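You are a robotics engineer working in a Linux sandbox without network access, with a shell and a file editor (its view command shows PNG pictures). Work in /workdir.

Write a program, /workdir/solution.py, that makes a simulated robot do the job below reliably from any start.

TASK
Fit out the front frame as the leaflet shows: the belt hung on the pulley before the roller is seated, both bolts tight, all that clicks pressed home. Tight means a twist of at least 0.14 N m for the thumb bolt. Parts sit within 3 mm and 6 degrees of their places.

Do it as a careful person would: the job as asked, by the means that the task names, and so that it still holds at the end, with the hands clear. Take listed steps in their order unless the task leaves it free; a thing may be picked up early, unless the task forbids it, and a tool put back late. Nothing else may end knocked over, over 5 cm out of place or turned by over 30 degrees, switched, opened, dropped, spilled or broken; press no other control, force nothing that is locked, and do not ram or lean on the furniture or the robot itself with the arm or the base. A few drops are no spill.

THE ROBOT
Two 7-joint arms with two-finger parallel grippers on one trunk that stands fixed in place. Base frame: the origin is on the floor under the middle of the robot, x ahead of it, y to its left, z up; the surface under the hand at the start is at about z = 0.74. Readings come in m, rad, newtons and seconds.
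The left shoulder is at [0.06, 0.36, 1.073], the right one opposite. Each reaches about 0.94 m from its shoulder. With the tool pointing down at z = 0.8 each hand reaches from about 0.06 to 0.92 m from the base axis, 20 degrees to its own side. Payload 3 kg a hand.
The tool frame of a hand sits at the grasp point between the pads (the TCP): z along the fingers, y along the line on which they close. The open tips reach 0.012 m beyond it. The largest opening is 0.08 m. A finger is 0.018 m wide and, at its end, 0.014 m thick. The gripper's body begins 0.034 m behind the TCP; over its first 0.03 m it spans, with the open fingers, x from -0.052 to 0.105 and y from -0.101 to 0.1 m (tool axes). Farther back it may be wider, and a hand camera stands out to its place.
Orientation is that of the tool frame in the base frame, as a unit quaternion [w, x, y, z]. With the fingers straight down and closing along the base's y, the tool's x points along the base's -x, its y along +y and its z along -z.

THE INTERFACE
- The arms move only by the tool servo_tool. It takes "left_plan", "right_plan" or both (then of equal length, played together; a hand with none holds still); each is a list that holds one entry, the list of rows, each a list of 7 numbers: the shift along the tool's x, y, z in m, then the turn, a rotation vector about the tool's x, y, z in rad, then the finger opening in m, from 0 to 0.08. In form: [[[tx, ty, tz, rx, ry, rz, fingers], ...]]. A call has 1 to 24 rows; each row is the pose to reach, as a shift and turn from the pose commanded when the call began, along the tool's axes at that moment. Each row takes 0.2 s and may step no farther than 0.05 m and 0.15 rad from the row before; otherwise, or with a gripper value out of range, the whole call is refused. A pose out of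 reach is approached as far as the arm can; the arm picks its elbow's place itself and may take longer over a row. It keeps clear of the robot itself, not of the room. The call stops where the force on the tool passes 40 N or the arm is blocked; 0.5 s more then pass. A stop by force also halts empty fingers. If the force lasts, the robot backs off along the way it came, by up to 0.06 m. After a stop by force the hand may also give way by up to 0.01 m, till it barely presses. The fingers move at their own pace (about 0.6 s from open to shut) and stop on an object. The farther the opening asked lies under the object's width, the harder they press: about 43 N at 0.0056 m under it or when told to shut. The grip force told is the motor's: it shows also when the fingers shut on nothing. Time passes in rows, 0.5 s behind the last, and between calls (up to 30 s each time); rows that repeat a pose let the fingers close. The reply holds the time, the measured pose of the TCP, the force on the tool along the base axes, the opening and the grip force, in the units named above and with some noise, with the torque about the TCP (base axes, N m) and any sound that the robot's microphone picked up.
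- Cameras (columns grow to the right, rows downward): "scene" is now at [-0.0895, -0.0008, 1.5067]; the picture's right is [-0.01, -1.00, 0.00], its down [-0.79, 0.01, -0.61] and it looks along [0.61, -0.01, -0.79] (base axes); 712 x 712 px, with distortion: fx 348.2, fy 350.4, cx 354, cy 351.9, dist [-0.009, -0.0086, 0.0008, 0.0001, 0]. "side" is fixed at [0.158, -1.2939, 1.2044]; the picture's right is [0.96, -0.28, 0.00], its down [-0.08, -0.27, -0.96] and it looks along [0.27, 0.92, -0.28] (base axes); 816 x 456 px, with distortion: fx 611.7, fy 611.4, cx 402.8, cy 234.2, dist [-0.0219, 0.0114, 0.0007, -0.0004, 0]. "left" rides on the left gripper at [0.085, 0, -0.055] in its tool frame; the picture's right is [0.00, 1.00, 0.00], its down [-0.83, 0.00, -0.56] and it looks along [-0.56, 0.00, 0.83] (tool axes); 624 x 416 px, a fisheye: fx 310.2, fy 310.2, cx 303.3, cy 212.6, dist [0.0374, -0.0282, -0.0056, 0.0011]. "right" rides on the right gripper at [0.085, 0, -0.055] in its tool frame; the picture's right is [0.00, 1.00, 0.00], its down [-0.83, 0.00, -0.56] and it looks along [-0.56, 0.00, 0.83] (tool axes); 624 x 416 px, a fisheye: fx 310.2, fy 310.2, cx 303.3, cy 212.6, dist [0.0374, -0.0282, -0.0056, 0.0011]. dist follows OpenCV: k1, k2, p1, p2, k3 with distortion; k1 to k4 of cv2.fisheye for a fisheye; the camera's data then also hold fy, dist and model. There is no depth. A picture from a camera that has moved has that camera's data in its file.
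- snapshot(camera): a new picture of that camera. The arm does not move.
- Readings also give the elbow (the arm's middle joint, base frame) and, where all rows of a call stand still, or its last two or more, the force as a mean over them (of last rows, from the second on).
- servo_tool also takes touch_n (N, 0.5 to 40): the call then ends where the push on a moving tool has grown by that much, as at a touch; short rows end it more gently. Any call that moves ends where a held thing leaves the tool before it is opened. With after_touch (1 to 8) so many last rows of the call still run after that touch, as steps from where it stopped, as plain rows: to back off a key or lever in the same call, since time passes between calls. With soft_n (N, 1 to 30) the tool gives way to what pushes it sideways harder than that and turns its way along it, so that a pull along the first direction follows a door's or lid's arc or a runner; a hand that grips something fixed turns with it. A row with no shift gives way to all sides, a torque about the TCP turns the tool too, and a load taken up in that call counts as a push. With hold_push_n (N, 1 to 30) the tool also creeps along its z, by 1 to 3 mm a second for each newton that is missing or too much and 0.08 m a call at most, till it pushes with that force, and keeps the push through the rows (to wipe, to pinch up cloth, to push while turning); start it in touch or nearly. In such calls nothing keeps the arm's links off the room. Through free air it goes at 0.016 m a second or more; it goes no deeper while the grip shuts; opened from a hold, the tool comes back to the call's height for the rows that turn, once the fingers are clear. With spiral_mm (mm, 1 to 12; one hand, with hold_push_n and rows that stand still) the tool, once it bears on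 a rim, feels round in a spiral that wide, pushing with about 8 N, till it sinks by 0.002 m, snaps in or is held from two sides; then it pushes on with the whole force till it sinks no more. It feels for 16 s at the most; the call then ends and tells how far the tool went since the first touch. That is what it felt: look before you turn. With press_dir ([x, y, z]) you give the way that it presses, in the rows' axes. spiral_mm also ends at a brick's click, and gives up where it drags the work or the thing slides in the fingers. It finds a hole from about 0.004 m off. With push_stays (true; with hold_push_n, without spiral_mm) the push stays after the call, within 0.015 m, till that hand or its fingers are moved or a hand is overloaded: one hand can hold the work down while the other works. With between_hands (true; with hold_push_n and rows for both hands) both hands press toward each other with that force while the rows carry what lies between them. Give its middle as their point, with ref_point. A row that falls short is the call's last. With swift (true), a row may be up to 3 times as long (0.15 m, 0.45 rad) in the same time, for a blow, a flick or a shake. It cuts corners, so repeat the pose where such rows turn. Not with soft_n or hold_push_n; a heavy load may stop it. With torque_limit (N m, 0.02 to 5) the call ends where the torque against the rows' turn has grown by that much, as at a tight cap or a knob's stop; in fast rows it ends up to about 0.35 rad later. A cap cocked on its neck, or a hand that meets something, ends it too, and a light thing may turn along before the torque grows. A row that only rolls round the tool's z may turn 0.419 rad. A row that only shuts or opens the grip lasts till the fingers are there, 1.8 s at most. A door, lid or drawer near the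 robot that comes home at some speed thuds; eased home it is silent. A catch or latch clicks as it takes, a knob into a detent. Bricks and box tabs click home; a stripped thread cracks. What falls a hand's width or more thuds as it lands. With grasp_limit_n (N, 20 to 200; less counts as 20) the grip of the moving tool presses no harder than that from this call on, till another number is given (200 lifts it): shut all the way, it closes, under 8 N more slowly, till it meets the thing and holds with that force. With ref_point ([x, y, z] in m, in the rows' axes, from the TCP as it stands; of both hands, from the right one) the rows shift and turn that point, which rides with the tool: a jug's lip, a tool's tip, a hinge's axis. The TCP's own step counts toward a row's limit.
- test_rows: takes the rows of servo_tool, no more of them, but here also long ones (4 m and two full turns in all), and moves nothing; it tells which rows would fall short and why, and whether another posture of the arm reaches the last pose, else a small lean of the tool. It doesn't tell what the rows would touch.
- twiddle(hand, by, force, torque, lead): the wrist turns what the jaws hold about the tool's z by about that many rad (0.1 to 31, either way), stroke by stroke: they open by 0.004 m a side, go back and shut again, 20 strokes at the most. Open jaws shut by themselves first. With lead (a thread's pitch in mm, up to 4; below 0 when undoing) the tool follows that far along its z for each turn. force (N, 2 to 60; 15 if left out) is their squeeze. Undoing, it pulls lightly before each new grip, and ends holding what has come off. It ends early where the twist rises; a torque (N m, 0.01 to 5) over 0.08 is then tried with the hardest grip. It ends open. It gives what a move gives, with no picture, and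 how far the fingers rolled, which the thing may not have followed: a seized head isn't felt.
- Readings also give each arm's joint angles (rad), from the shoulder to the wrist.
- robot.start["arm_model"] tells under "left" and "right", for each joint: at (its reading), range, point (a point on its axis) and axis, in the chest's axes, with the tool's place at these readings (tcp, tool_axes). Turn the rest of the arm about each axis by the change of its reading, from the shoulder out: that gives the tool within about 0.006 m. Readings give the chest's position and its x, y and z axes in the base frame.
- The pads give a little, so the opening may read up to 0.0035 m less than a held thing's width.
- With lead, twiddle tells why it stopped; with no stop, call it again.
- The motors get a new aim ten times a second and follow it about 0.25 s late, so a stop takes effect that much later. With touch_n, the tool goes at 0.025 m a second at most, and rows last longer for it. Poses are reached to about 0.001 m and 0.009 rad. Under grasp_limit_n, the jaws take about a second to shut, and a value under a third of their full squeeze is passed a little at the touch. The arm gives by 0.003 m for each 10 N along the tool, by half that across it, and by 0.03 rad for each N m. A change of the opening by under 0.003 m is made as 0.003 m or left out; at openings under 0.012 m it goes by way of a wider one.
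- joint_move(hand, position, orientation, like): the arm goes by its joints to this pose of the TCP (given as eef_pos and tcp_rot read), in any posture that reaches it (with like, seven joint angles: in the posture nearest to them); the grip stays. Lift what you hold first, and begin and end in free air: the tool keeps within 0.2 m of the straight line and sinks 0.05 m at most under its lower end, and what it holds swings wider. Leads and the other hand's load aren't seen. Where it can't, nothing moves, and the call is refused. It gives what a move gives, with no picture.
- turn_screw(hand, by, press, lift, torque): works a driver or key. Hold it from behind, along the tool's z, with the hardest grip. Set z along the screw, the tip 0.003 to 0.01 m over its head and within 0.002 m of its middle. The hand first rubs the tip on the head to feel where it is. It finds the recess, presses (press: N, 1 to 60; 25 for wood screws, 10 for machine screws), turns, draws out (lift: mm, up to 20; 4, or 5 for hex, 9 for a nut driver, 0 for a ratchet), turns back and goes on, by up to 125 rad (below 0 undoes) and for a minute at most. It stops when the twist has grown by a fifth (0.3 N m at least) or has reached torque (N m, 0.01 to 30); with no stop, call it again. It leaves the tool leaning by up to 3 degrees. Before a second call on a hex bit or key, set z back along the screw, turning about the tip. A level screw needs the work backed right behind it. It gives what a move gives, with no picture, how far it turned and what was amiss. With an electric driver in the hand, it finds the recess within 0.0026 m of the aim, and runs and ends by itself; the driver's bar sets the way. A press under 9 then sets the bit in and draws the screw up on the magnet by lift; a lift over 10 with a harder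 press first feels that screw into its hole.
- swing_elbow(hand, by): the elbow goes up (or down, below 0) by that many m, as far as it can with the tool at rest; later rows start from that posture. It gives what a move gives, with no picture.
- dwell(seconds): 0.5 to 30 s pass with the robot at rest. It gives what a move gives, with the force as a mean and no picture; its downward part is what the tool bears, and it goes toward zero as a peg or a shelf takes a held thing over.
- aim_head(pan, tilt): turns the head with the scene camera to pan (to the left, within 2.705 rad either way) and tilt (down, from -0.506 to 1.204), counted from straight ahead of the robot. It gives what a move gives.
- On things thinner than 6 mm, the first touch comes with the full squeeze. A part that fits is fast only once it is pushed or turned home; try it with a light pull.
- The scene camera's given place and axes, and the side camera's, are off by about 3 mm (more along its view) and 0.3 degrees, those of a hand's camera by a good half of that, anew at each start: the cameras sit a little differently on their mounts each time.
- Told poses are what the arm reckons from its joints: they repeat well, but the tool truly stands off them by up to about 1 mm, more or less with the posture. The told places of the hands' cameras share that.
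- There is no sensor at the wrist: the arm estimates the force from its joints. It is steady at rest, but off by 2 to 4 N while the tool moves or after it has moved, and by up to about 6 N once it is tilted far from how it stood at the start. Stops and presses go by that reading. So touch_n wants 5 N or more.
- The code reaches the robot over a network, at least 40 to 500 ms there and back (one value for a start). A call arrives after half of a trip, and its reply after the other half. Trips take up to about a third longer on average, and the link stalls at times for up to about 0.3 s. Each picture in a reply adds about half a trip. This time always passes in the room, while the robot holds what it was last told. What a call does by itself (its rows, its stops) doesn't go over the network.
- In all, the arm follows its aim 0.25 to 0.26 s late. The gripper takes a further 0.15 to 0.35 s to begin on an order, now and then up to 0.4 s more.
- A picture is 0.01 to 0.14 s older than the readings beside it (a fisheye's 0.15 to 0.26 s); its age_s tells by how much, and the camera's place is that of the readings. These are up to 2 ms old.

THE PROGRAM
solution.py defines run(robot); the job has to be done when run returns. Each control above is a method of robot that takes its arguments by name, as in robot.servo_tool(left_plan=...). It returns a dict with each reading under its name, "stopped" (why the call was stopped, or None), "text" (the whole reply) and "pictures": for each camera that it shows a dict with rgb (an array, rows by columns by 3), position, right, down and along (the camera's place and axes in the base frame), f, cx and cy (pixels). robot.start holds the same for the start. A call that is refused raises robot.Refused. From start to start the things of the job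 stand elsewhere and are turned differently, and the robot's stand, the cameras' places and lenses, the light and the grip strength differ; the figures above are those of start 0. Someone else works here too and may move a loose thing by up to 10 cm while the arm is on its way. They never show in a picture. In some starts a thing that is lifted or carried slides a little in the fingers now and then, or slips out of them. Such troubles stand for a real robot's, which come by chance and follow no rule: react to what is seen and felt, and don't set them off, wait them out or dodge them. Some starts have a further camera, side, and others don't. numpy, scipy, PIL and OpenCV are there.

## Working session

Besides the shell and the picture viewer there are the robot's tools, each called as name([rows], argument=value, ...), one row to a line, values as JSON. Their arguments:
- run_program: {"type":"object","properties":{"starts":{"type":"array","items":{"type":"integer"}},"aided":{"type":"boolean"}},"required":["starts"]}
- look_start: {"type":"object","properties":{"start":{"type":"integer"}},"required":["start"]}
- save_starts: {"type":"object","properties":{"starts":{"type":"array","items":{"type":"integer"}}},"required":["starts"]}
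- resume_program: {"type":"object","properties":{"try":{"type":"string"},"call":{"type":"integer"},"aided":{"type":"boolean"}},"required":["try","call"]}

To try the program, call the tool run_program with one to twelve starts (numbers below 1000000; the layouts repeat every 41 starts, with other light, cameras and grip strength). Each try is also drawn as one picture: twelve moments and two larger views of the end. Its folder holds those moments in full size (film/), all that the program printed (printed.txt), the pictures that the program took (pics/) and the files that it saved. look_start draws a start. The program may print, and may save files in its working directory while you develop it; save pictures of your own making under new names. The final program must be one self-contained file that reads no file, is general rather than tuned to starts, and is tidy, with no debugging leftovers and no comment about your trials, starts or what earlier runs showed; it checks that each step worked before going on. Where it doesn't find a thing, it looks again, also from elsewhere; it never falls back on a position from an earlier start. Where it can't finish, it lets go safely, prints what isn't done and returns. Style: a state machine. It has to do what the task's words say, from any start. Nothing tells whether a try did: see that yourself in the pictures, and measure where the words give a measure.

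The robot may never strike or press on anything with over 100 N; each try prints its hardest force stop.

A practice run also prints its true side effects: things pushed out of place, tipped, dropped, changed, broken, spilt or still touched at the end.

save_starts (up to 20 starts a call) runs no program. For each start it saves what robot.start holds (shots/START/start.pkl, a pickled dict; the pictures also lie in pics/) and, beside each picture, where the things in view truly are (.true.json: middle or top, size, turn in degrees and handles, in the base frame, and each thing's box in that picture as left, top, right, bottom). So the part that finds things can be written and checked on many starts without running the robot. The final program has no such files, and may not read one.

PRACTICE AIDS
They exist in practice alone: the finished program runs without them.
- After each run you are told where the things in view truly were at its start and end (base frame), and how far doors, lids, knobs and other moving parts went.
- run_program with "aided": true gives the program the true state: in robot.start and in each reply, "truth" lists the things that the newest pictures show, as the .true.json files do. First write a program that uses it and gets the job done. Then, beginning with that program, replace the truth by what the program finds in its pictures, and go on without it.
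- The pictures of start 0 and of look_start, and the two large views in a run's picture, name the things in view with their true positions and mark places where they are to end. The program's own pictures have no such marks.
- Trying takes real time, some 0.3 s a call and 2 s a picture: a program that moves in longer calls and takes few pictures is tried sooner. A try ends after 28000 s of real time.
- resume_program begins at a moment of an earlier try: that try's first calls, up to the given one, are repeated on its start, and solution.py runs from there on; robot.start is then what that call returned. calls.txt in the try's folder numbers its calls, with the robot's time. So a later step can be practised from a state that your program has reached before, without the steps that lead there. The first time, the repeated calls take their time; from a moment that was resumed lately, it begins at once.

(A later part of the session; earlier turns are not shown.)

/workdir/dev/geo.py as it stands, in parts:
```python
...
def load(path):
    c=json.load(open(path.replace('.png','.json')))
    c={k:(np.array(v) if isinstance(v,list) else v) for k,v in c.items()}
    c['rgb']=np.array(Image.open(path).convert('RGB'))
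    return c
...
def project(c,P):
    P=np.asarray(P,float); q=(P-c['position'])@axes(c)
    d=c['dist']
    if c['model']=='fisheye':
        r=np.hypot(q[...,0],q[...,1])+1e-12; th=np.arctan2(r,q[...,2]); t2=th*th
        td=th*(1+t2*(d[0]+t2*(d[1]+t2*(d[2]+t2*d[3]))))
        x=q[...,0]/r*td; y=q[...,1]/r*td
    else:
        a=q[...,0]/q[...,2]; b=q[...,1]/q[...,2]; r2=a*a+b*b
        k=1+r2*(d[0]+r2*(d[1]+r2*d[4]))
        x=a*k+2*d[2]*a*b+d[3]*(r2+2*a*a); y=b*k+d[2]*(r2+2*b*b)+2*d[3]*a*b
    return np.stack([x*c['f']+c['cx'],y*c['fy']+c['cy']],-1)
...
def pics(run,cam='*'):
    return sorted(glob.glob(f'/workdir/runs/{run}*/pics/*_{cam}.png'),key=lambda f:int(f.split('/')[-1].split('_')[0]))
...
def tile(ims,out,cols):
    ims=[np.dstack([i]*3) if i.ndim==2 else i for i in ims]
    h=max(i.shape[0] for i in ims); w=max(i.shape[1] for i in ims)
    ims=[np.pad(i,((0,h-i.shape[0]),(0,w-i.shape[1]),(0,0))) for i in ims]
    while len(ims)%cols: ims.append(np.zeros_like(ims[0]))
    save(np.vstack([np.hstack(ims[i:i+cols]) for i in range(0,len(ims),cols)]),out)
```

run_program(starts=[42])

```text
start 42: the program ran to its end; ended at 220 s after 148 calls; force stops 0; side effects: none; picture: runs/005_start42/film.png
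truly, at the start (base frame, m): drive roller middle [0.313, -0.015, 0.813], turned -90.0 degrees; ribbed belt middle [0.319, -0.423, 0.744], turned -81.0 degrees; frame wheel middle [0.44, 0.39, 0.769], turned -90.0 degrees; motor pad middle [0.608, 0.353, 0.749], turned -114.0 degrees; frame wheel middle [0.44, -0.42, 0.769], turned -90.0 degrees; motor pad middle [0.642, -0.425, 0.749], turned -117.0 degrees; finned power module middle [0.31, 0.373, 0.755], turned -93.0 degrees; capacitor middle [0.373, 0.358, 0.758], turned -92.0 degrees; cord grommet middle [0.35, 0.251, 0.751], turned 34.0 degrees; wheel hood middle [0.452, 0.305, 0.754], turned -101.0 degrees; deck cushion middle [0.549, 0.284, 0.747], turned -88.0 degrees; corner bumper middle [0.599, 0.272, 0.75], turned -60.0 degrees; thumb bolt middle [0.525, 0.39, 0.763], turned -90.0 degrees; wheel hood middle [0.452, -0.349, 0.754], turned -103.0 degrees; deck cushion middle [0.433, -0.281, 0.747], turned -85.0 degrees; corner bumper middle [0.63, -0.318, 0.75], turned -76.0 degrees
truly, at the end (base frame, m): drive roller middle [0.313, -0.015, 0.813], turned -90.0 degrees; ribbed belt middle [0.319, -0.423, 0.744], turned -81.0 degrees; frame wheel middle [0.44, 0.39, 0.769], turned -90.0 degrees; motor pad middle [0.608, 0.353, 0.749], turned -114.0 degrees; frame wheel middle [0.44, -0.42, 0.769], turned -90.0 degrees; motor pad middle [0.642, -0.425, 0.749], turned -117.0 degrees; finned power module middle [0.31, 0.373, 0.755], turned -93.0 degrees; capacitor middle [0.374, 0.271, 0.758], turned -86.0 degrees; cord grommet middle [0.35, 0.251, 0.751], turned 34.0 degrees; wheel hood middle [0.452, 0.305, 0.754], turned -101.0 degrees; deck cushion middle [0.549, 0.284, 0.747], turned -88.0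 degrees; corner bumper middle [0.599, 0.272, 0.75], turned -60.0 degrees; thumb bolt middle [0.525, 0.39, 0.763], turned -90.0 degrees; wheel hood middle [0.452, -0.349, 0.754], turned -103.0 degrees; deck cushion middle [0.433, -0.281, 0.747], turned -85.0 degrees; corner bumper middle [0.63, -0.318, 0.75], turned -76.0 degrees
go 195.2 [-0.7  0.  -0.3] [ 2.  2. -2.] [0.2, 1.6, 0.9] 0.0799
dw 196.5 [-0.9 -0.2 -0.1] [ 4.  2. -2.] [-0.4, 1.6, 0.7] 0.0799
dw 197.9 [-0.9 -0.2 -0.1] [ 4.  2. -2.] [-0.4, 1.5, 0.8] 0.0799
dw 199.2 [-0.9 -0.2 -0.1] [ 4.  2. -2.] [-0.4, 1.6, 0.7] 0.0799
fix 200.2 [ 0.7 -0.6  0.9] [-2.  2.  4.] [-0.4, 2.4, 1.5] 0.0799
fix 201.1 [ 0.6  0.9 -0.6] [-2.  2.  4.] [0.3, 1.8, 1.6] 0.0799
fix 202.2 [-0.7 -0.1 -0.3] [-2. -8. -4.] [-0.2, 2.2, 1.1] 0.0799
st 203.2 [ 0.1 -0.4  0.6] [-2.  2. -6.] [-0.1, 0.9, 2.7] 0.0799
dw 205.0 [ 0.  -0.4  0.6] [-2.  2. -6.] [-0.1, 0.9, 2.8] 0.0799
st 206.1 [-0.1  0.2 -0.5] [6. 2. 4.] [-0.4, -0.1, 1.5] 0.0799
dw 207.9 [-0.1  0.2 -0.4] [6. 2. 4.] [-0.4, -0.1, 1.4] 0.0799
st 210.7 [ 0.3 -0.8  0.2] [-2.  2.  4.] [0.1, 1.2, 0.6] 0.0799
dw 212.6 [ 0.3 -0.7  0.3] [-2.  2.  4.] [0.2, 1.2, 0.6] 0.0799
st 214.4 [ 0.2  0.7 -0.2] [-2.  2. -4.] [-0.5, 1.0, 1.9] 0.0799
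dw 216.2 [ 0.2  0.7 -0.1] [-2.  2. -4.] [-0.5, 1.0, 1.9] 0.0799
st 217.4 [-0.5  0.4  0.1] [ 6. -6.  0.] [1.5, 1.8, -0.3] 0.0799
dw 219.2 [-0.4  0.3  0. ] [ 6. -6.  0.] [1.5, 1.8, -0.3] 0.0799
right hand would fall short: row 1 (row 1: the arm is stretched; short by 0.131 m and 0.0 rad; no clear posture reaches the last pose from here)
{'stopped': None, 'text': 'every row is in reach', 'every row is in reach': '', 'pictures': {}}
```

```bash
mkdir -p /workdir/dev/src; cd /workdir/dev
cat > src/10_geometry.py <<'E'
import itertools
from dataclasses import dataclass, field

import cv2
import numpy as np
from scipy.spatial.transform import Rotation

MM = 0.001
DEG = np.pi / 180
X, Y, Z = np.eye(3)


# ------------------------------------------------------------------ poses and solids

def pose(shift=(0, 0, 0), turn=(0, 0, 0)):
    """A 4 x 4 pose from a shift and a rotation vector."""
    T = np.eye(4)
    T[:3, :3] = cv2.Rodrigues(np.array(turn, float))[0]
    T[:3, 3] = shift
    return T


def inverse(T):
    out = np.eye(4)
    out[:3, :3] = T[:3, :3].T
    out[:3, 3] = -T[:3, 3] @ T[:3, :3]
    return out


def apply(T, points):
    return np.asarray(points) @ T[:3, :3].T + T[:3, 3]


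def shifted(T, shift):
    """T moved along the base axes."""
    out = T.copy()
    out[:3, 3] += shift
    return out


def rotvec(T):
    return Rotation.from_matrix(T[:3, :3]).as_rotvec()


def angle_between(A, B):
    return np.linalg.norm(rotvec(inverse(A) @ B))


def distance_between(A, B):
    return np.linalg.norm(A[:3, 3] - B[:3, 3])


def blend(A, B, share):
    """The pose that share of the straight way from A to B."""
    step = inverse(A) @ B
    return A @ pose(step[:3, 3] * share, rotvec(step) * share)


def unit(v):
    return v / (np.linalg.norm(v, axis=-1, keepdims=True) + 1e-12)


class Solid:
    """A box, or a cylinder round one of the axes, given by its extents in mm."""

    def __init__(self, x, y, z, axis=None, paint=None, sharp=True):
        extents = np.sort(np.array([x, y, z], float)) * MM
        self.centre = extents.mean(1)
        self.half = (extents[:, 1] - extents[:, 0]) / 2
        self.axis = axis
        self.across = [k for k in range(3) if k != axis]
        self.paint = paint
        self.sharp = sharp
        self.flat = self.half.min() == 0

    def distance(self, points):
        """Signed distance of points from the surface."""
        q = np.abs(points - self.centre)
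        if self.axis is None:
            d = q - self.half
        else:
            a, b = self.across
            d = np.stack([np.hypot(q[..., a], q[..., b]) - self.half[a],
                          q[..., self.axis] - self.half[self.axis]], -1)
        return np.linalg.norm(np.maximum(d, 0), axis=-1) + np.minimum(d.max(-1), 0)

    def hit(self, eye, rays, grow=0.0):
        """How far each ray runs before it enters the solid, infinite where it misses."""
        start, half = eye - self.centre, np.maximum(self.half + grow, 0)
        rays = np.where(np.abs(rays) < 1e-9, 1e-9, rays)
        near, far = np.zeros(rays.shape[:-1]), np.full(rays.shape[:-1], np.inf)
        for k in range(3) if self.axis is None else [self.axis]:
            middle, spread = -start[k] / rays[..., k], half[k] / np.abs(rays[..., k])
            near, far = np.maximum(near, middle - spread), np.minimum(far, middle + spread)
        if self.axis is not None:
            flat_rays, flat_start = rays[..., self.across], start[self.across]
            length = (flat_rays ** 2).sum(-1)
            middle = -(flat_rays @ flat_start) / length
            square = middle ** 2 - (flat_start @ flat_start - half[self.across[0]] ** 2) / length
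            spread = np.sqrt(np.maximum(square, 0))
            near, far = np.maximum(near, middle - spread), np.minimum(far, middle + spread)
        return np.where(near < far, near, np.inf)

    def corners(self):
        return self.centre + self.half * np.array(list(itertools.product((-1, 1), repeat=3)))

    def edges(self, eye, spacing):
        """Rows of point, tangent and two outward directions along the edges and outlines."""
        axes, rows = np.eye(3), []

        def add(points, *directions):
            rows.append(np.stack(np.broadcast_arrays(points, *directions), 1))

        def line(middle, k, *outward):
            if self.half[k] > 1.2 * MM:
                count = max(1, round(2 * self.half[k] / spacing))
                along = ((np.arange(count) + 0.5) / count * 2 - 1) * self.half[k]
                add(middle + along[:, None] * axes[k], axes[k], *outward)

        def ends(k):
            return (-axes[k], axes[k]) if self.half[k] > 0 else (axes[k],)

        if self.axis is None:
            for k in range(3):
                for a, b in itertools.product(ends((k + 1) % 3), ends((k + 2) % 3)):
                    line(self.centre + (a + b) * self.half, k, a, b)
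        else:
            a, b = axes[self.across]
            radius = self.half[self.across[0]]
            turn = np.linspace(0, 2 * np.pi, max(8, round(2 * np.pi * radius / spacing)), False)[:, None]
            spoke, tangent = np.cos(turn) * a + np.sin(turn) * b, np.cos(turn) * b - np.sin(turn) * a
            for end in ends(self.axis):
                add(self.centre + end * self.half + radius * spoke, tangent, spoke, end)
            u, v = (eye - self.centre)[self.across]
            for side in (-1, 1) if np.hypot(u, v) > radius else ():
                turn = np.arctan2(v, u) + side * np.arccos(radius / np.hypot(u, v))
                spoke = np.cos(turn) * a + np.sin(turn) * b
                line(self.centre + radius * spoke, self.axis, spoke, spoke)
        return np.concatenate(rows)

    def skin(self, spacing):
        """Points spread over the whole surface."""
        ticks = [np.linspace(-1, 1, max(2, int(np.ceil(2 * h / spacing)) + 1)) for h in self.half]
        grid = np.stack(np.meshgrid(*ticks), -1).reshape(-1, 3)
        grid = grid[np.abs(grid).max(1) == 1]
        if self.axis is not None:
            across = grid[:, self.across]
            grid[:, self.across] = unit(across) * np.abs(across).max(1, keepdims=True)
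        return self.centre + grid * self.half


def span(middle, size):
    return middle - size / 2, middle + size / 2


def block(size_x, size_y, z, at=(0, 0), **more):
    return Solid(span(at[0], size_x), span(at[1], size_y), z, **more)


def post(diameter, z, at=(0, 0), **more):
    """An upright cylinder."""
    return Solid(span(at[0], diameter), span(at[1], diameter), z, axis=2, **more)


def drum(diameter, y, height=0, **more):
    """A cylinder that lies along y."""
    return Solid(span(0, diameter), y, span(height, diameter), axis=1, **more)


def spot(diameter, x, height):
    """A round mark on a face that looks along x."""
    return Solid((x, x), span(0, diameter), span(height, diameter), axis=0)


@dataclass
class Body:
    """Solids that stand together at a pose."""
    solids: list
    pose: np.ndarray

    def distance(self, points):
        local = apply(inverse(self.pose), points)
        return np.min([s.distance(local) for s in self.solids if not s.flat], 0)

    def hit(self, eye, rays, grow=0.0):
        eye, rays = apply(inverse(self.pose), eye), rays @ self.pose[:3, :3]
        return np.min([s.hit(eye, rays, grow) for s in self.solids if not s.flat], 0)

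    def edges(self, eye, spacing):
        """Points and tangents, in the body's own axes, of the edges that show from the eye."""
        own = Body(self.solids, np.eye(4))
        eye = apply(inverse(self.pose), eye)
        sharp = [s for s in self.solids if s.sharp]
        found = [s.edges(eye, spacing) for s in sharp]
        owner = np.concatenate([np.full(len(f), self.solids.index(s)) for s, f in zip(sharp, found)])
        points, tangents, a, b = np.concatenate(found).transpose(1, 0, 2)
        filled = sum(own.distance(points + 0.2 * MM * (i * a + j * b)) < 0 for i in (-1, 1) for j in (-1, 1))
        drawn = np.array([s.flat for s in self.solids])[owner] | (a == b).all(1)
        reach = np.linalg.norm(points - eye, axis=1)
        seen = own.hit(eye, unit(points - eye), -0.1 * MM) > reach - 0.1 * MM
        keep = seen & ((filled % 2 == 1) | drawn)
        return points[keep], tangents[keep], owner[keep]
E
cat > lib0.py <<'E'
exec(open('/workdir/dev/src/10_geometry.py').read())
import geo, glob
from geo import save, tile
class V:
    def __init__(s,f):
        c=geo.load(f); s.c=c; s.name=f; s.rgb=c['rgb']; s.image=c['rgb'].astype(np.float32)
        s.told=np.eye(4); s.told[:3,:3]=geo.axes(c); s.told[:3,3]=c['position']; s.pose=s.told.copy()
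        s.lens=dict(c,position=np.zeros(3),right=X,down=Y,along=Z)
        g=s.image.mean(2); m=np.ones(g.shape,np.uint8)
        if c['model']=='fisheye':
            yy,xx=np.mgrid[:g.shape[0],:g.shape[1]]
            m[np.hypot(xx-c['cx'],yy-c['cy'])>315]=0
            m[(yy>275)&(abs(xx-c['cx'])>90)]=0; m[(yy>385)]=0
        s.mask=cv2.erode(m,np.ones((9,9),np.uint8),borderValue=0)
    def project(s,P,T=None):
        return geo.project(s.lens,apply(inverse(s.pose if T is None else T),P))
def measure(v,P,T,reach):
    uv=v.project(P); t=unit(v.project(P+1e-4*T)-uv); n=t[:,::-1]*[1,-1]
    s=np.arange(-reach-1,reach+1.01,0.5); prof=0
    for a in (-2,-1,0,1,2):
        g=(uv[:,None]+s[None,:,None]*n[:,None]+a*t[:,None]).astype(np.float32)
        prof=prof+cv2.remap(v.image,g[...,0],g[...,1],cv2.INTER_CUBIC)/5
    gr=np.linalg.norm(prof[:,4:]-prof[:,:-4],axis=-1); s=s[2:-2]
    pk=(gr[:,1:-1]>=gr[:,:-2])&(gr[:,1:-1]>gr[:,2:])
    sc=np.sqrt(np.maximum(gr[:,1:-1]-4,0))*pk*np.exp(-0.5*(s[1:-1]/(0.6*reach))**2)
    k=sc.argmax(1)+1; i=np.arange(len(k))
    a,b,c=gr[i,k-1],gr[i,k],gr[i,k+1]
    off=s[k]+0.25*(a-c)/np.minimum(a-2*b+c,-1e-6)
    ok=(sc.max(1)>0)&(b>8)&(cv2.remap(v.mask,uv[None,:,0].astype(np.float32),uv[None,:,1].astype(np.float32),cv2.INTER_NEAREST)[0]>0)
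    return uv+np.where(ok,off,0)[:,None]*n,n,ok*np.minimum(b/25,1)
def overlay(v,bodies,k=3,crop=None,gain=1.0,size=None):
    im=cv2.resize((255*np.clip(v.image*gain/255,0,1)**0.8).astype(np.uint8),None,fx=k,fy=k,interpolation=cv2.INTER_CUBIC)
    for b in bodies:
        d=np.linalg.norm(v.pose[:3,3]-(crop if crop is not None else b.pose[:3,3]))
        P,_,_=b.edges(v.pose[:3,3],d/310*7/k)
        for u in v.project(apply(b.pose,P)):
            cv2.circle(im,tuple(np.round(((u+.5)*k-.5)*16).astype(int).tolist()),10,(255,255,0),-1,cv2.LINE_AA,4)
    if crop is not None:
        u=(v.project(np.array(crop))*k).astype(int); w,h=size or (400,400)
        im=np.pad(im,((h,h),(w,w),(0,0)))[u[1]+h//2:u[1]+h//2+h,u[0]+w//2:u[0]+w//2+w]
    return im[::-1,::-1].copy()
def bundle(views,groups,model,p,T,free,reaches,mounts,move=True,occl=(),spacing=2*MM,maxd=0.36,pose_free=(),quiet=False):
    """views fit with per-group mount and per-view slack; returns p,T"""
    names=list(free); G=sorted(set(groups)); n0=len(names)+len(pose_free); N=n0+(6*len(G)+6*len(views) if move else 0)
    for v in views:
        if not hasattr(v,'slack'): v.slack=np.zeros(6)
    P6=lambda d:pose(d[:3],d[3:])
    for reach in reaches:
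        S=model(p); C=np.array([s.centre for s in S]); H=np.array([s.half for s in S])
        dS=[]
        for k in names:
            S2=model({**p,k:p[k]+1e-3}); dS.append(((np.array([s.centre for s in S2])-C)*1e3,(np.array([s.half for s in S2])-H)*1e3))
        A=np.zeros((N,N)); bb=np.zeros(N); rs=[]
        for vi,(v,g) in enumerate(zip(views,groups)):
            v.pose=v.told@P6(mounts[g])@P6(v.slack); eye=v.pose[:3,3]
            P,Tn,ow=Body(S,T).edges(eye,spacing); W=apply(T,P); d=np.linalg.norm(W-eye,axis=1)
            keep=(d<maxd)&(unit(W-eye)@v.pose[:3,2]>0.5)&(np.abs((unit(W-eye)*(Tn@T[:3,:3].T)).sum(1))<0.93)
            for o in occl: keep&=o.hit(eye,unit(W-eye),1*MM)>d
            P,Tn,ow,W=P[keep],Tn[keep],ow[keep],W[keep]
            if len(P)<5: continue
            q,n,w=measure(v,W,Tn@T[:3,:3].T,reach); uv=v.project(W)
            r=((q-uv)*n).sum(1); rs.append(r[w>0]); w=w/(1+(r/(0.25*reach))**2)
            J3=np.stack([((v.project(W+1e-5*e)-uv)*n).sum(1)/1e-5 for e in np.eye(3)],1)
            J=np.zeros((len(P),N)); U=(P-C[ow])/np.maximum(H[ow],1e-9); Jb=J3@T[:3,:3]
            for j,(dc,dh) in enumerate(dS): J[:,j]=(Jb*(dc[ow]+U*dh[ow])).sum(1)
            J[:,len(names):n0]=np.c_[Jb,np.cross(P,Jb)][:,list(pose_free)]
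            if move:
                Jc=J3@v.pose[:3,:3]; Q=apply(inverse(v.pose),W); J6=-np.c_[Jc,np.cross(Q,Jc)]
                a=n0+6*G.index(g); J[:,a:a+6]=J6; a=n0+6*len(G)+6*vi; J[:,a:a+6]=J6
            A+=J.T@(J*w[:,None]); bb+=J.T@(w*r)
        A[np.arange(n0),np.arange(n0)]+=1.0
        if move:
            for vi,v in enumerate(views):
                a=n0+6*len(G)+6*vi; pr=4/np.array([.0004]*3+[.0012]*3)**2
                A[np.arange(a,a+6),np.arange(a,a+6)]+=pr; bb[a:a+6]-=pr*v.slack
        x=np.linalg.solve(A,bb)
        for j,k in enumerate(names): p[k]+=x[j]
        d=np.zeros(6); d[list(pose_free)]=x[len(names):n0]; T=T@P6(d)
        if move:
            for j,g in enumerate(G): mounts[g]=mounts[g]+x[n0+6*j:n0+6*j+6]
            for vi,v in enumerate(views): v.slack=v.slack+x[n0+6*len(G)+6*vi:][:6]
        rs=np.concatenate(rs)
    if not quiet: print('n',len(rs),'med',np.median(np.abs(rs)).round(3))
    return p,T
E
cat > fitframe.py <<'E'
from lib0 import *
import pickle
p=dict(x0=-116,x1=84,x2=112,yi=197,yo=219.5,zb=25,zt=70,s0=-16,s1=6,sz=58,tx=-5,tz=30,lipx=-2,lipz=34,wx0=-110,wx1=106,wyi=193,wyo=223,wz=21,
 bx0=11,bx1=15,bx2=67,bx3=71,byo=254,bz0=30,bz1=50,cy0=223,cy1=228,cy2=247,cy3=252,cx0=18,cx1=36,cx2=45,cx3=63,cz=58,
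 pin1x=48,pin1y=-38.5,pin2x=48,pin2y=-109,pind=7,pinz=44,mx=41,my1=82,my2=177,md=5,mz=43,
 cux=-102,cuy=209,cud=7,cuz=77.5,bux=100,buy=196,bud=7,buz=77.5,hx=-60.5,hy=208.5,hd=8,
 capx=41,capy=32,capd=33,capi=27,capz=38,senx=12,seny=-165,senw=20,senl=25,seniw=14,senil=19,senz=42,
 swx=98,swy=120,sww=26,swl=38,swiw=20,swil=32,swz=75,brx=98,bry=57,brd=24,bri=18,brz=75,lx0=90,lx1=106,ly0=-132,ly1=-52)
def model(p):
    g=type('o',(),p); S=[]
    S+=[Solid((g.x1,g.x2),(-g.yo,g.s0),(g.zb,g.zt)),Solid((g.x1,g.x2),(g.s1,g.yo),(g.zb,g.zt)),Solid((g.x1,g.x2),(g.s0,g.s1),(g.zb,g.sz)),
        Solid((g.tx,g.x1),(-g.yi,g.yi),(g.zb,g.tz)),Solid((g.tx,g.lipx),(-g.yi,g.yi),(g.tz,g.lipz)),Solid((g.lx0,g.lx1),(g.ly0,g.ly1),(g.zt,g.zt))]
    for s in (-1,1):
        S+=[Solid((g.x0,g.x1),(s*g.yi,s*g.yo),(g.zb,g.zt)),Solid((g.wx0,g.wx1),(s*g.wyi,s*g.wyo),(0,g.wz)),
            Solid((g.bx0,g.bx1),(s*g.yo,s*g.byo),(g.bz0,g.bz1)),Solid((g.bx2,g.bx3),(s*g.yo,s*g.byo),(g.bz0,g.bz1)),
            post(g.cud,(g.zt,g.cuz),(g.cux,s*g.cuy)),post(g.bud,(g.zt,g.buz),(g.bux,s*g.buy)),post(g.hd,(g.zt,g.zt),(g.hx,s*g.hy))]
        for ya,yb in ((g.cy0,g.cy1),(g.cy2,g.cy3)):
            S+=[Solid((g.bx1,g.bx2),(s*ya,s*yb),(g.bz0,g.bz0+10),sharp=False),Solid((g.cx0,g.cx1),(s*ya,s*yb),(g.bz0,g.cz)),Solid((g.cx2,g.cx3),(s*ya,s*yb),(g.bz0,g.cz))]
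    S+=[post(g.pind,(g.tz,g.pinz),(g.pin1x,g.pin1y)),post(g.pind,(g.tz,g.pinz),(g.pin2x,g.pin2y)),post(g.md,(g.tz,g.mz),(g.mx,g.my1)),post(g.md,(g.tz,g.mz),(g.mx,g.my2)),
        post(g.capd,(g.tz,g.capz),(g.capx,g.capy)),post(g.capi,(g.capz,g.capz),(g.capx,g.capy)),
        post(g.brd,(g.zt,g.brz),(g.brx,g.bry)),post(g.bri,(g.brz,g.brz),(g.brx,g.bry)),
        block(g.senw,g.senl,(g.tz,g.senz),(g.senx,g.seny)),block(g.seniw,g.senil,(g.senz,g.senz),(g.senx,g.seny)),
        block(g.sww,g.swl,(g.zt,g.swz),(g.swx,g.swy)),block(g.swiw,g.swil,(g.swz,g.swz),(g.swx,g.swy))]
    return S
T=pose([.5,-.015,.74])
def getviews():
    fs=[f for h in ('right','left') for f in geo.pics('005',h)[1:22]]+[f for h in ('right','left') for f in geo.pics('004',h)[1:22]]
    return [V(f) for f in fs],[i//21 for i in range(len(fs))]
if __name__=='__main__':
    views,groups=getviews(); mounts={g:np.zeros(6) for g in groups}
    p,T=bundle(views,groups,model,p,T,['x0','x1','x2','yi','yo','zt','tx','lx0','lx1','ly0','ly1','wx0','wyi','wyo'],[9,8,7,6,5,4,4],mounts,spacing=4*MM)
    print({k:round(float(v),1) for k,v in p.items() if v!=round(v,1)}); print({g:np.round(m*1000,1) for g,m in mounts.items()})
    pickle.dump((p,mounts,[v.slack for v in views]),open('ff.pkl','wb'))
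    B=[Body(model(p),T)]
    tile([overlay(views[i],B,3,apply(T,np.array(c)*MM),1.6,(780,520)) for i,c in ((9,(40,-230,50)),(8,(-60,-209,50)),(12,(20,-170,40)),(24,(70,70,50)))],'/tmp/a.png',2)
E
time python3 fitframe.py
```

```text
n 40017 med 0.828
{'x0': -117.0, 'x1': 85.0, 'x2': 113.8, 'yi': 198.3, 'yo': 218.3, 'zt': 67.9, 'tx': -2.3, 'wx0': -111.4, 'wyi': 195.5, 'wyo': 221.0, 'lx0': 92.8, 'lx1': 107.0, 'ly0': -126.6, 'ly1': -51.7}
{0: array([ 1.6, -0.9,  1.3, -7.3, -2.2, -1.7]), 1: array([-0.8, -2.6, -0.9, -7.9,  6.1, -1.8]), 2: array([ 0.6, -1.5,  1.8, -6.2, -5. ,  3.5]), 3: array([-1.4,  0.2,  0.4, -4.4,  6.6,  0.7])}
real	0m45.794s
user	1m23.981s
sys	0m0.916s
```

View /tmp/a.png

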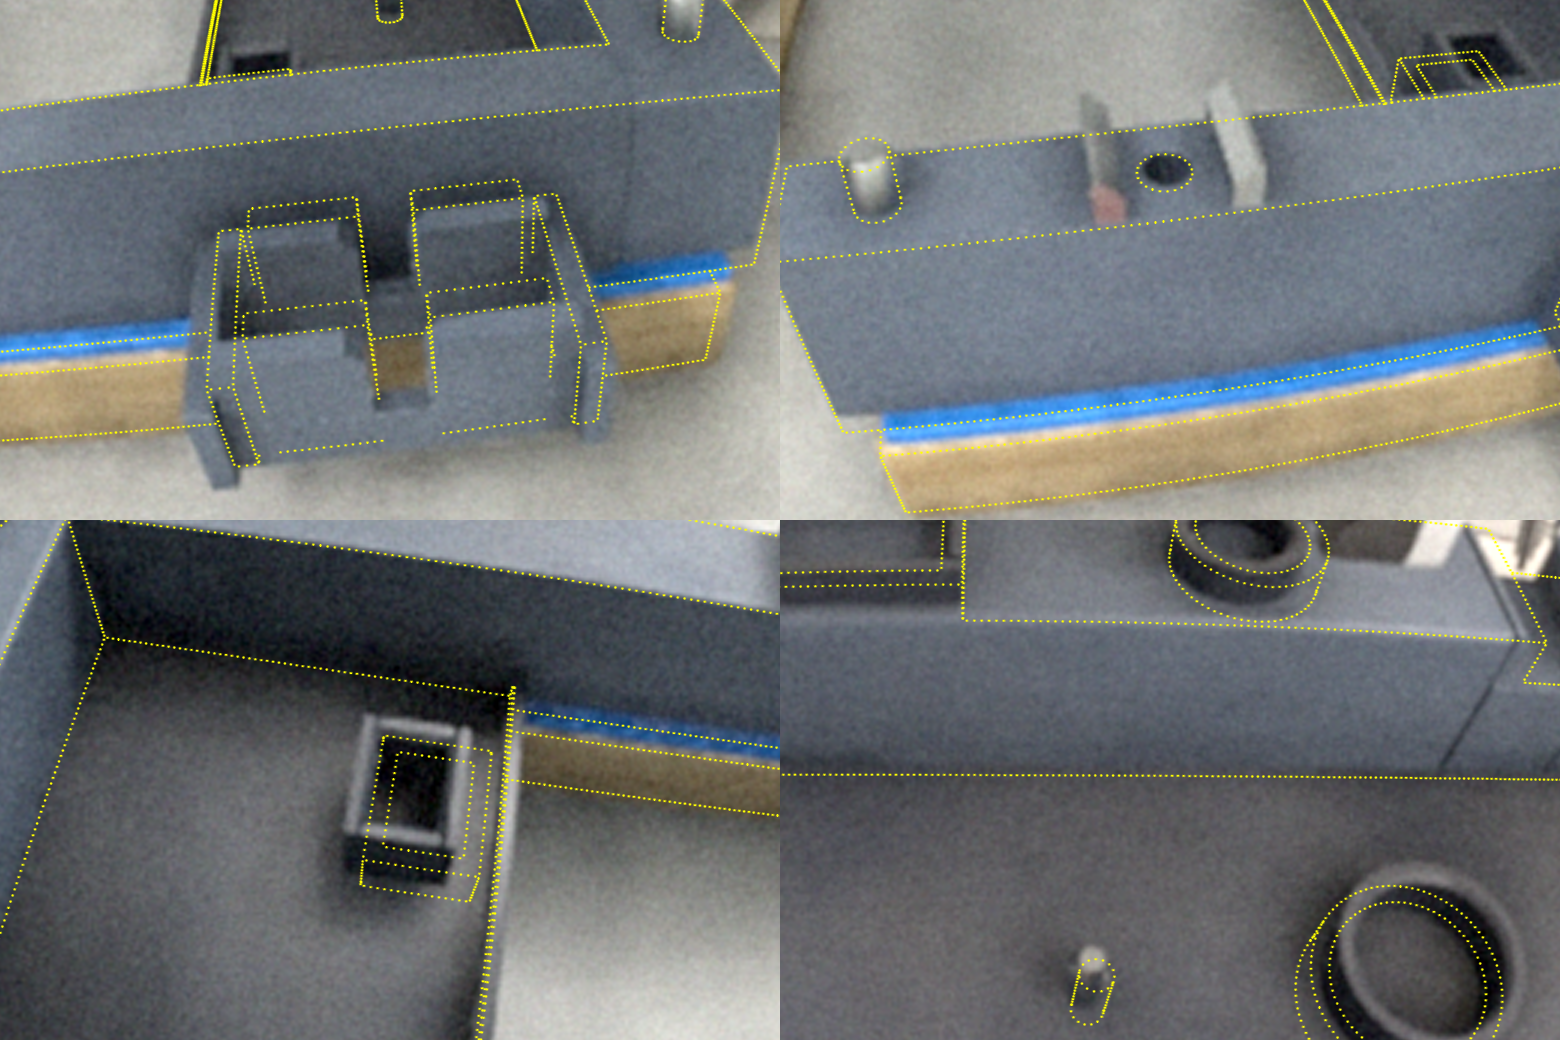

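```bash
cd /workdir/dev; export OMP_NUM_THREADS=1 OPENBLAS_NUM_THREADS=1; python3 - <<'E'
s=open('fitframe.py').read()
s=s.replace("Solid((g.wx0,g.wx1),(s*g.wyi,s*g.wyo),(0,g.wz)),","Solid((g.wx0,g.wx1),(s*g.wyi,s*g.wyo),(0,g.wz)),Solid((g.wx0+1,g.wx1-1),(s*g.ryi,s*g.ryo),(g.wz,g.zb)),")
s=s.replace("(g.bz0,g.bz0+10),sharp=False),Solid((g.cx0,g.cx1),(s*ya,s*yb),(g.bz0,g.cz)),Solid((g.cx2,g.cx3),(s*ya,s*yb),(g.bz0,g.cz))","(g.cz0,g.nz)),Solid((g.cx0,g.cx1),(s*ya,s*yb),(g.nz,g.cz)),Solid((g.cx2,g.cx3),(s*ya,s*yb),(g.nz,g.cz))")
open('fitframe.py','w').write(s)
E
cat > ff2.py <<'E'
from fitframe import *
views,groups=getviews()
p,mounts,sl=pickle.load(open('ff.pkl','rb'))
for v,s in zip(views,sl): v.slack=s
p.update(ryi=196,ryo=220,wyi=195,wyo=221,wz=24,zb=28,wx1=110,bz0=24,bz1=48,cz=54,cz0=30,nz=38,bx0=10,bx1=14,cx0=16,cx3=65,cx1=36.5,cx2=45,senx=16,senz=44,senw=22,senl=26,seniw=16,senil=20,capx=42,capy=29,mx=42,my1=82,mz=45,pinz=46,brx=99,bry=56,brd=22,bri=17,swx=99,sww=25,s0=-17,s1=7,cuz=76,buz=76,hd=7,lipx=0,tx=-2)
p,T=bundle(views,groups,model,p,T,list(p),[6,5,4,4,3,3,3,3,2.5,2.5],mounts,spacing=3*MM,maxd=0.3)
print({k:round(float(v),1) for k,v in p.items()}); print({g:np.round(m*1000,1) for g,m in mounts.items()}); print(np.std([v.slack for v in views[:42]],0)*1000,np.std([v.slack for v in views[42:]],0)*1000)
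pickle.dump((p,mounts,[v.slack for v in views]),open('ff2.pkl','wb'))
B=[Body(model(p),T)]
tile([overlay(views[i],B,k,apply(T,np.array(c)*MM),1.6,(520,400)) for i,k,c in ((9,3,(40,-240,45)),(5,3,(40,-236,50)),(12,5,(16,-165,40)),(24,3,(42,55,40)),(23,2.3,(99,90,70)),(24,3,(99,25,70)),(33,4,(99,120,70)),(3,2.5,(48,-75,40)),(2,4,(99,-5,60)))],'/tmp/a.png',3)
E
time python3 ff2.py
```

```text
n 44210 med 0.396
{'x0': -117.5, 'x1': 84.6, 'x2': 113.9, 'yi': 199.5, 'yo': 219.6, 'zb': 30.4, 'zt': 70.0, 's0': -14.0, 's1': 9.1, 'sz': 59.5, 'tx': -2.3, 'tz': 33.5, 'lipx': -2.1, 'lipz': 40.1, 'wx0': -111.1, 'wx1': 108.9, 'wyi': 195.2, 'wyo': 223.5, 'wz': 26.7, 'bx0': 11.6, 'bx1': 11.7, 'bx2': 67.6, 'bx3': 72.6, 'byo': 256.9, 'bz0': 26.8, 'bz1': 50.4, 'cy0': 225.4, 'cy1': 230.6, 'cy2': 250.5, 'cy3': 255.6, 'cx0': 12.1, 'cx1': 35.4, 'cx2': 44.3, 'cx3': 67.9, 'cz': 56.1, 'pin1x': 47.7, 'pin1y': -40.0, 'pin2x': 47.6, 'pin2y': -109.8, 'pind': 5.7, 'pinz': 46.4, 'mx': 41.7, 'my1': 83.5, 'my2': 177.4, 'md': 3.8, 'mz': 46.4, 'cux': -101.9, 'cuy': 209.8, 'cud': 6.3, 'cuz': 79.0, 'bux': 99.9, 'buy': 197.8, 'bud': 7.1, 'buz': 78.5, 'hx': -59.9, 'hy': 209.5, 'hd': 6.5, 'capx': 42.0, 'capy': 29.8, 'capd': 29.7, 'capi': 28.0, 'capz': 43.0, 'senx': 15.3, 'seny': -165.8, 'senw': 18.9, 'senl': 21.6, 'seniw': 15.5, 'senil': 21.1, 'senz': 50.3, 'swx': 99.6, 'swy': 119.9, 'sww': 24.9, 'swl': 35.0, 'swiw': 21.1, 'swil': 33.4, 'swz': 77.2, 'brx': 98.3, 'bry': 58.4, 'brd': 19.4, 'bri': 18.3, 'brz': 76.8, 'lx0': 92.5, 'lx1': 106.8, 'ly0': -127.6, 'ly1': -52.3, 'ryi': 195.6, 'ryo': 223.2, 'cz0': 30.8, 'nz': 41.2}
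{0: array([-0.2,  0.4, -1.5, -3.7,  2.8, -1.2]), 1: array([ 0.8, -1.3, -4.1, -3.9,  2.8, -3.1]), 2: array([-1.2, -0.1, -1.1, -1.7, -1.4,  4.1]), 3: array([ 0.7,  1.9, -2.2,  0.1, -0.4,  0.3])}
[0.22677944 0.36526665 0.21810003 0.59234079 0.54718256 0.48503126] [0.37766798 0.45602398 0.37326134 0.84863815 1.01385317 0.76836332]
real	1m35.576s
user	1m33.483s
sys	0m0.618s
```

View /tmp/a.png

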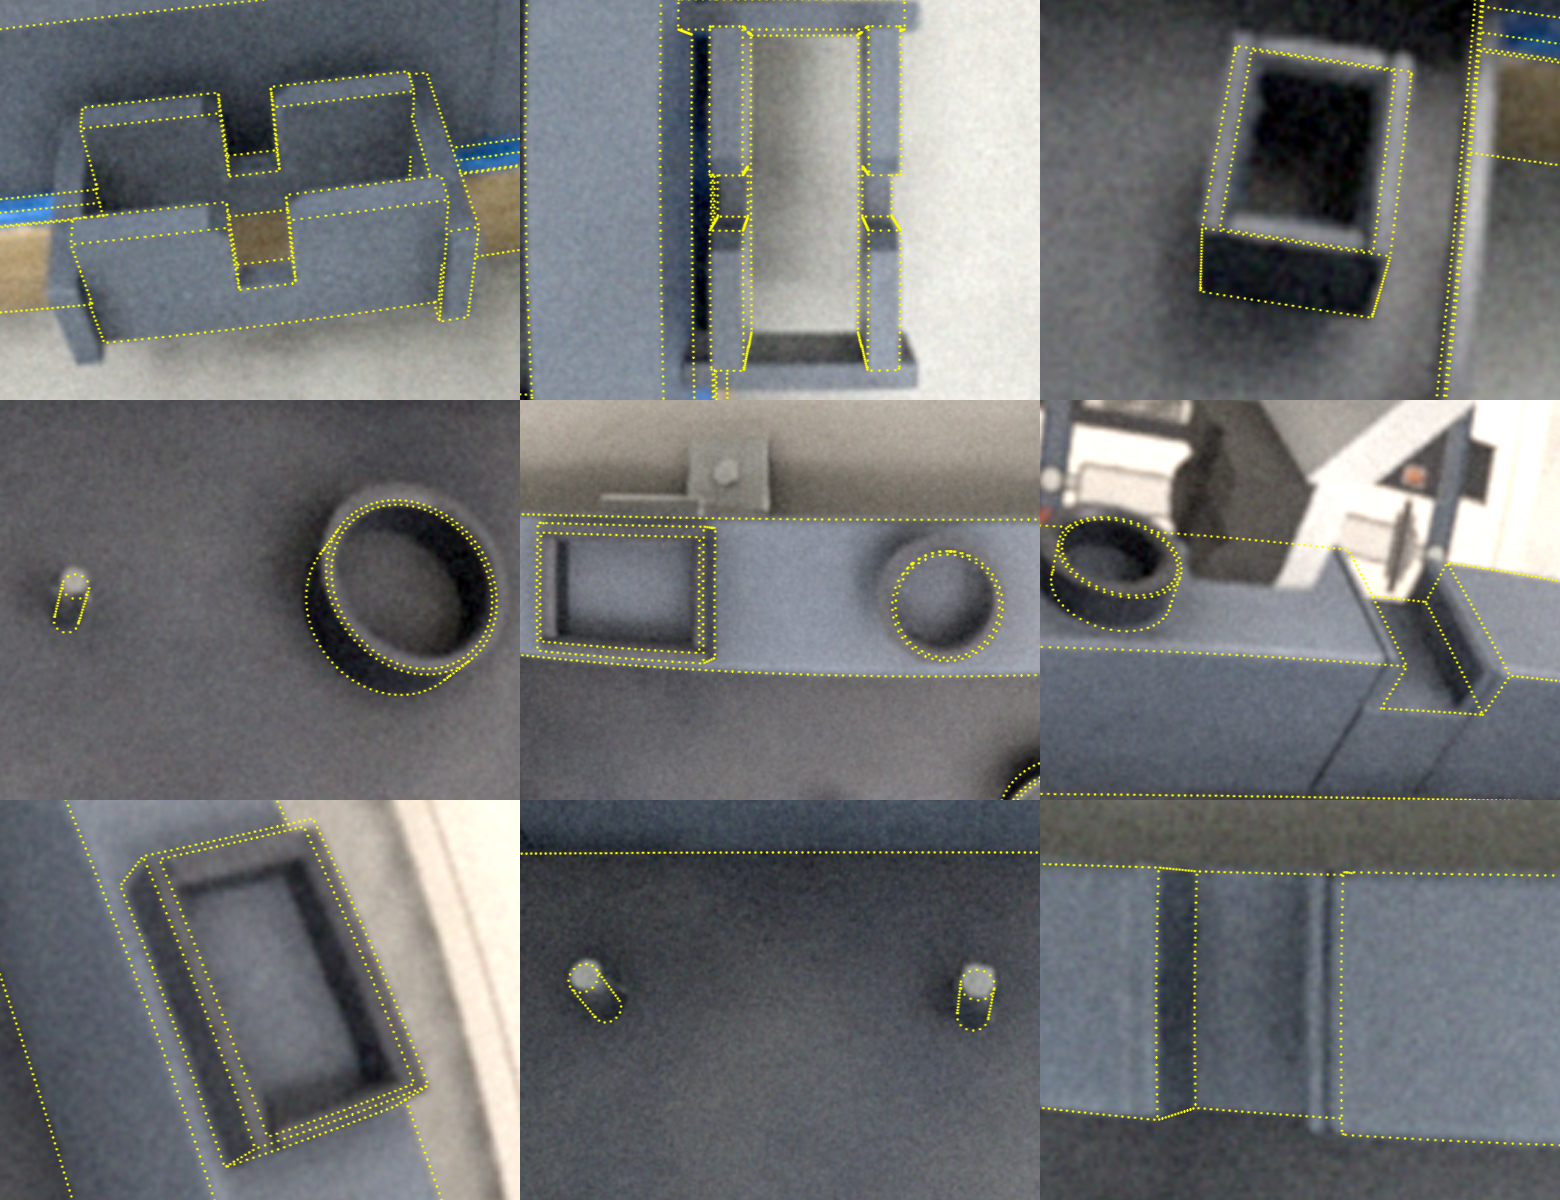

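```bash
cd /workdir/dev; export OMP_NUM_THREADS=1 OPENBLAS_NUM_THREADS=1; cat > ff3.py <<'E'
from fitframe import *
views,groups=getviews()
p,mounts,sl=pickle.load(open('ff2.pkl','rb'))
for v,s in zip(views,sl): v.slack=s
p.update(x0=-118,x1=85,x2=115,yi=200,yo=220,zb=30,zt=70,s0=-9.5,s1=9.5,sz=59,tz=34,tx=-3,lipx=0,lipz=40,wz=27,bx0=7.5,bx1=12,bx2=68,bx3=72.5,byo=258.5,cx0=12,cx3=68,cx1=35.5,cx2=44.5,cy0=226,cy1=231,cy2=251,cy3=256,hx=-60,hy=210,
 pin1x=48,pin2x=48,pin1y=-40,pin2y=-110,pinz=48,mz=48,mx=42,my1=83,my2=177,cux=-102,cuy=210,bux=100,buy=198,capx=42,capy=30,capd=33,capi=28,capz=45,senx=16,seny=-166,senw=20,senl=24,seniw=14,senil=18,senz=50,swx=100,swy=120,swl=37,sww=27,swil=31,swiw=21,swz=78,brx=100,bry=60,brd=23,bri=18,brz=78)
fixed='yi yo zt zb hx hy'.split()
p,T=bundle(views,groups,model,p,T,[k for k in p if k not in fixed],[3,2.5,2,2,2],mounts,spacing=3*MM,maxd=0.3,pose_free=(0,1,2))
print({k:round(float(v),1) for k,v in p.items()}); print(T[:3,3],{g:np.round(m*1000,1) for g,m in mounts.items()}); print(np.std([v.slack for v in views[:42]],0)*1000,np.std([v.slack for v in views[42:]],0)*1000)
pickle.dump((p,T,{v.name:v.pose for v in views}),open('ff3.pkl','wb'))
for g in (0,1):
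    print(np.round([v.pose[:3,:3]@v.slack[:3]*1000 for v,gg in zip(views,groups) if gg==g],1).T)
E
python3 ff3.py
cat >> lib0.py <<'E'
def calibrated():
    import pickle
    p,T,ps=pickle.load(open('/workdir/dev/ff3.pkl','rb')); out=[]
    for f,P in ps.items():
        v=V(f); v.pose=pose([.5,-.015,.74])@inverse(T)@P; v.told=v.pose.copy(); out.append(v)
    return out
def stack(views,c,ex,ey,w,h,res=0.12*MM,maxd=0.24,cosmin=0.7,gain=2,grid=5):
    ex=np.array(ex,float); ey=np.array(ey,float); n=np.cross(ey,ex)
    a,b=np.meshgrid(np.arange(-w/2*MM,w/2*MM,res),np.arange(-h/2*MM,h/2*MM,res)); P=c+a[...,None]*ex+b[...,None]*ey; L=[]
    for v in views:
        d=v.pose[:3,3]-c; u=v.project(c).astype(int)
        if np.linalg.norm(d)<maxd and unit(d)@n>cosmin and 0<=u[0]<624 and 0<=u[1]<416 and v.mask[u[1],u[0]]:
            m=v.project(P).astype(np.float32); L.append(cv2.remap(v.image,m[...,0],m[...,1],cv2.INTER_CUBIC,borderMode=cv2.BORDER_REPLICATE))
    im=np.clip(np.mean(L,0)*gain,0,255).astype(np.uint8) if L else np.zeros(P.shape,np.uint8)
    for i in range(-20,21):
        for j in range(-20,21):
            cv2.circle(im,(int(round((w/2+i*grid)*MM/res)),int(round((h/2+j*grid)*MM/res))),1,(255,255,0) if i and j else (255,0,0),-1)
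    cv2.putText(im,str(len(L)),(3,14),0,0.5,(0,255,0),1)
    return im
E
python3 - <<'E'
from lib0 import *
vs=calibrated(); T=pose([.5,-.015,.74])
ims=[stack(vs,apply(T,np.array(c)*MM),-Y,-X,46,46,gain=g) for c,g in (((16,-166,50),3),((42,30,45),3),((100,120,78),2.3),((100,60,78),2.3),((100,0,70),2),((40,241,56),2),((-60,210,77),1.6),((48,-40,48),2),((42,83,48),2),((42,177,48),2),((100,198,79),2),((-102,-210,79),1.5))]
tile(ims,'/tmp/a.png',4)
E
```

```text
n 43533 med 0.378
{'x0': -117.5, 'x1': 84.8, 'x2': 114.3, 'yi': 200.0, 'yo': 220.0, 'zb': 30.0, 'zt': 70.0, 's0': -9.5, 's1': 9.3, 'sz': 58.5, 'tx': -2.9, 'tz': 34.7, 'lipx': -0.4, 'lipz': 38.1, 'wx0': -111.1, 'wx1': 109.1, 'wyi': 195.6, 'wyo': 223.8, 'wz': 26.7, 'bx0': 7.0, 'bx1': 11.8, 'bx2': 67.8, 'bx3': 72.7, 'byo': 259.8, 'bz0': 30.7, 'bz1': 50.2, 'cy0': 225.9, 'cy1': 231.1, 'cy2': 250.9, 'cy3': 256.1, 'cx0': 11.9, 'cx1': 35.5, 'cx2': 44.4, 'cx3': 67.9, 'cz': 56.2, 'pin1x': 47.8, 'pin1y': -40.2, 'pin2x': 47.9, 'pin2y': -110.0, 'pind': 5.8, 'pinz': 46.4, 'mx': 41.8, 'my1': 83.6, 'my2': 177.7, 'md': 3.8, 'mz': 46.4, 'cux': -102.0, 'cuy': 210.4, 'cud': 6.3, 'cuz': 79.1, 'bux': 100.1, 'buy': 198.3, 'bud': 7.1, 'buz': 78.5, 'hx': -60.0, 'hy': 210.0, 'hd': 6.4, 'capx': 41.9, 'capy': 29.8, 'capd': 32.0, 'capi': 27.0, 'capz': 45.0, 'senx': 15.7, 'seny': -166.3, 'senw': 18.9, 'senl': 23.4, 'seniw': 13.9, 'senil': 17.5, 'senz': 51.3, 'swx': 100.6, 'swy': 120.5, 'sww': 26.7, 'swl': 36.4, 'swiw': 22.9, 'swil': 33.0, 'swz': 77.5, 'brx': 99.8, 'bry': 59.7, 'brd': 22.5, 'bri': 18.1, 'brz': 77.4, 'lx0': 92.8, 'lx1': 107.1, 'ly0': -127.8, 'ly1': -52.5, 'ryi': 196.0, 'ryo': 223.7, 'cz0': 30.9, 'nz': 41.1}
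[ 0.49998163 -0.01504558  0.74008076] {0: array([-0.5,  0.2, -1.7, -5. ,  2.8, -1.3]), 1: array([ 1. , -1.5, -4.5, -4.6,  2.8, -3.1]), 2: array([-1.4, -0.4, -1.5, -3.4, -1.6,  4. ]), 3: array([ 0.9,  1.7, -2.6, -0.8, -0.3,  0.4])}
[0.26712856 0.33576648 0.17488085 0.50815866 0.54327441 0.36250091] [0.36812099 0.43942626 0.33063526 0.77074188 0.88922704 0.66856949]
[[ 0.   0.1 -0.   0.8  0.1  0.2  0.4  0.3  0.2  0.   0.   0.8  0.8  0.1
   0.2  0.1 -0.   0.   0.2  0.   0.2]
 [ 0.  -0.1 -0.1 -0.1 -0.2 -0.   0.1 -0.  -1.  -0.6 -0.4  0.1  0.1 -0.
   0.  -0.4 -0.2  0.  -0.1  0.  -0.2]
 [ 0.  -0.   0.1 -0.   0.4 -0.  -0.1 -0.1 -0.3 -0.3 -0.2  0.1 -0.1  0.
   0.1 -0.1 -0.2  0.  -0.2  0.  -0.2]]
[[ 0.  -0.5 -0.6  0.4 -0.4 -0.5 -0.   0.3 -0.3 -0.7 -0.3  0.1  0.1 -0.
  -0.  -0.2 -0.3  0.  -0.4  0.  -0.2]
 [ 0.   0.1  0.   0.3  0.3  0.5  0.3  0.2 -0.3 -0.1  0.1  0.4  0.7  0.1
  -0.  -0.5 -0.   0.   0.1  0.   0. ]
 [ 0.   0.  -0.1  0.2  0.2  0.1 -0.1  0.2  0.2  0.1 -0.   0.2  0.3 -0.
  -0.   0.3 -0.1  0.  -0.2  0.  -0.1]]
```

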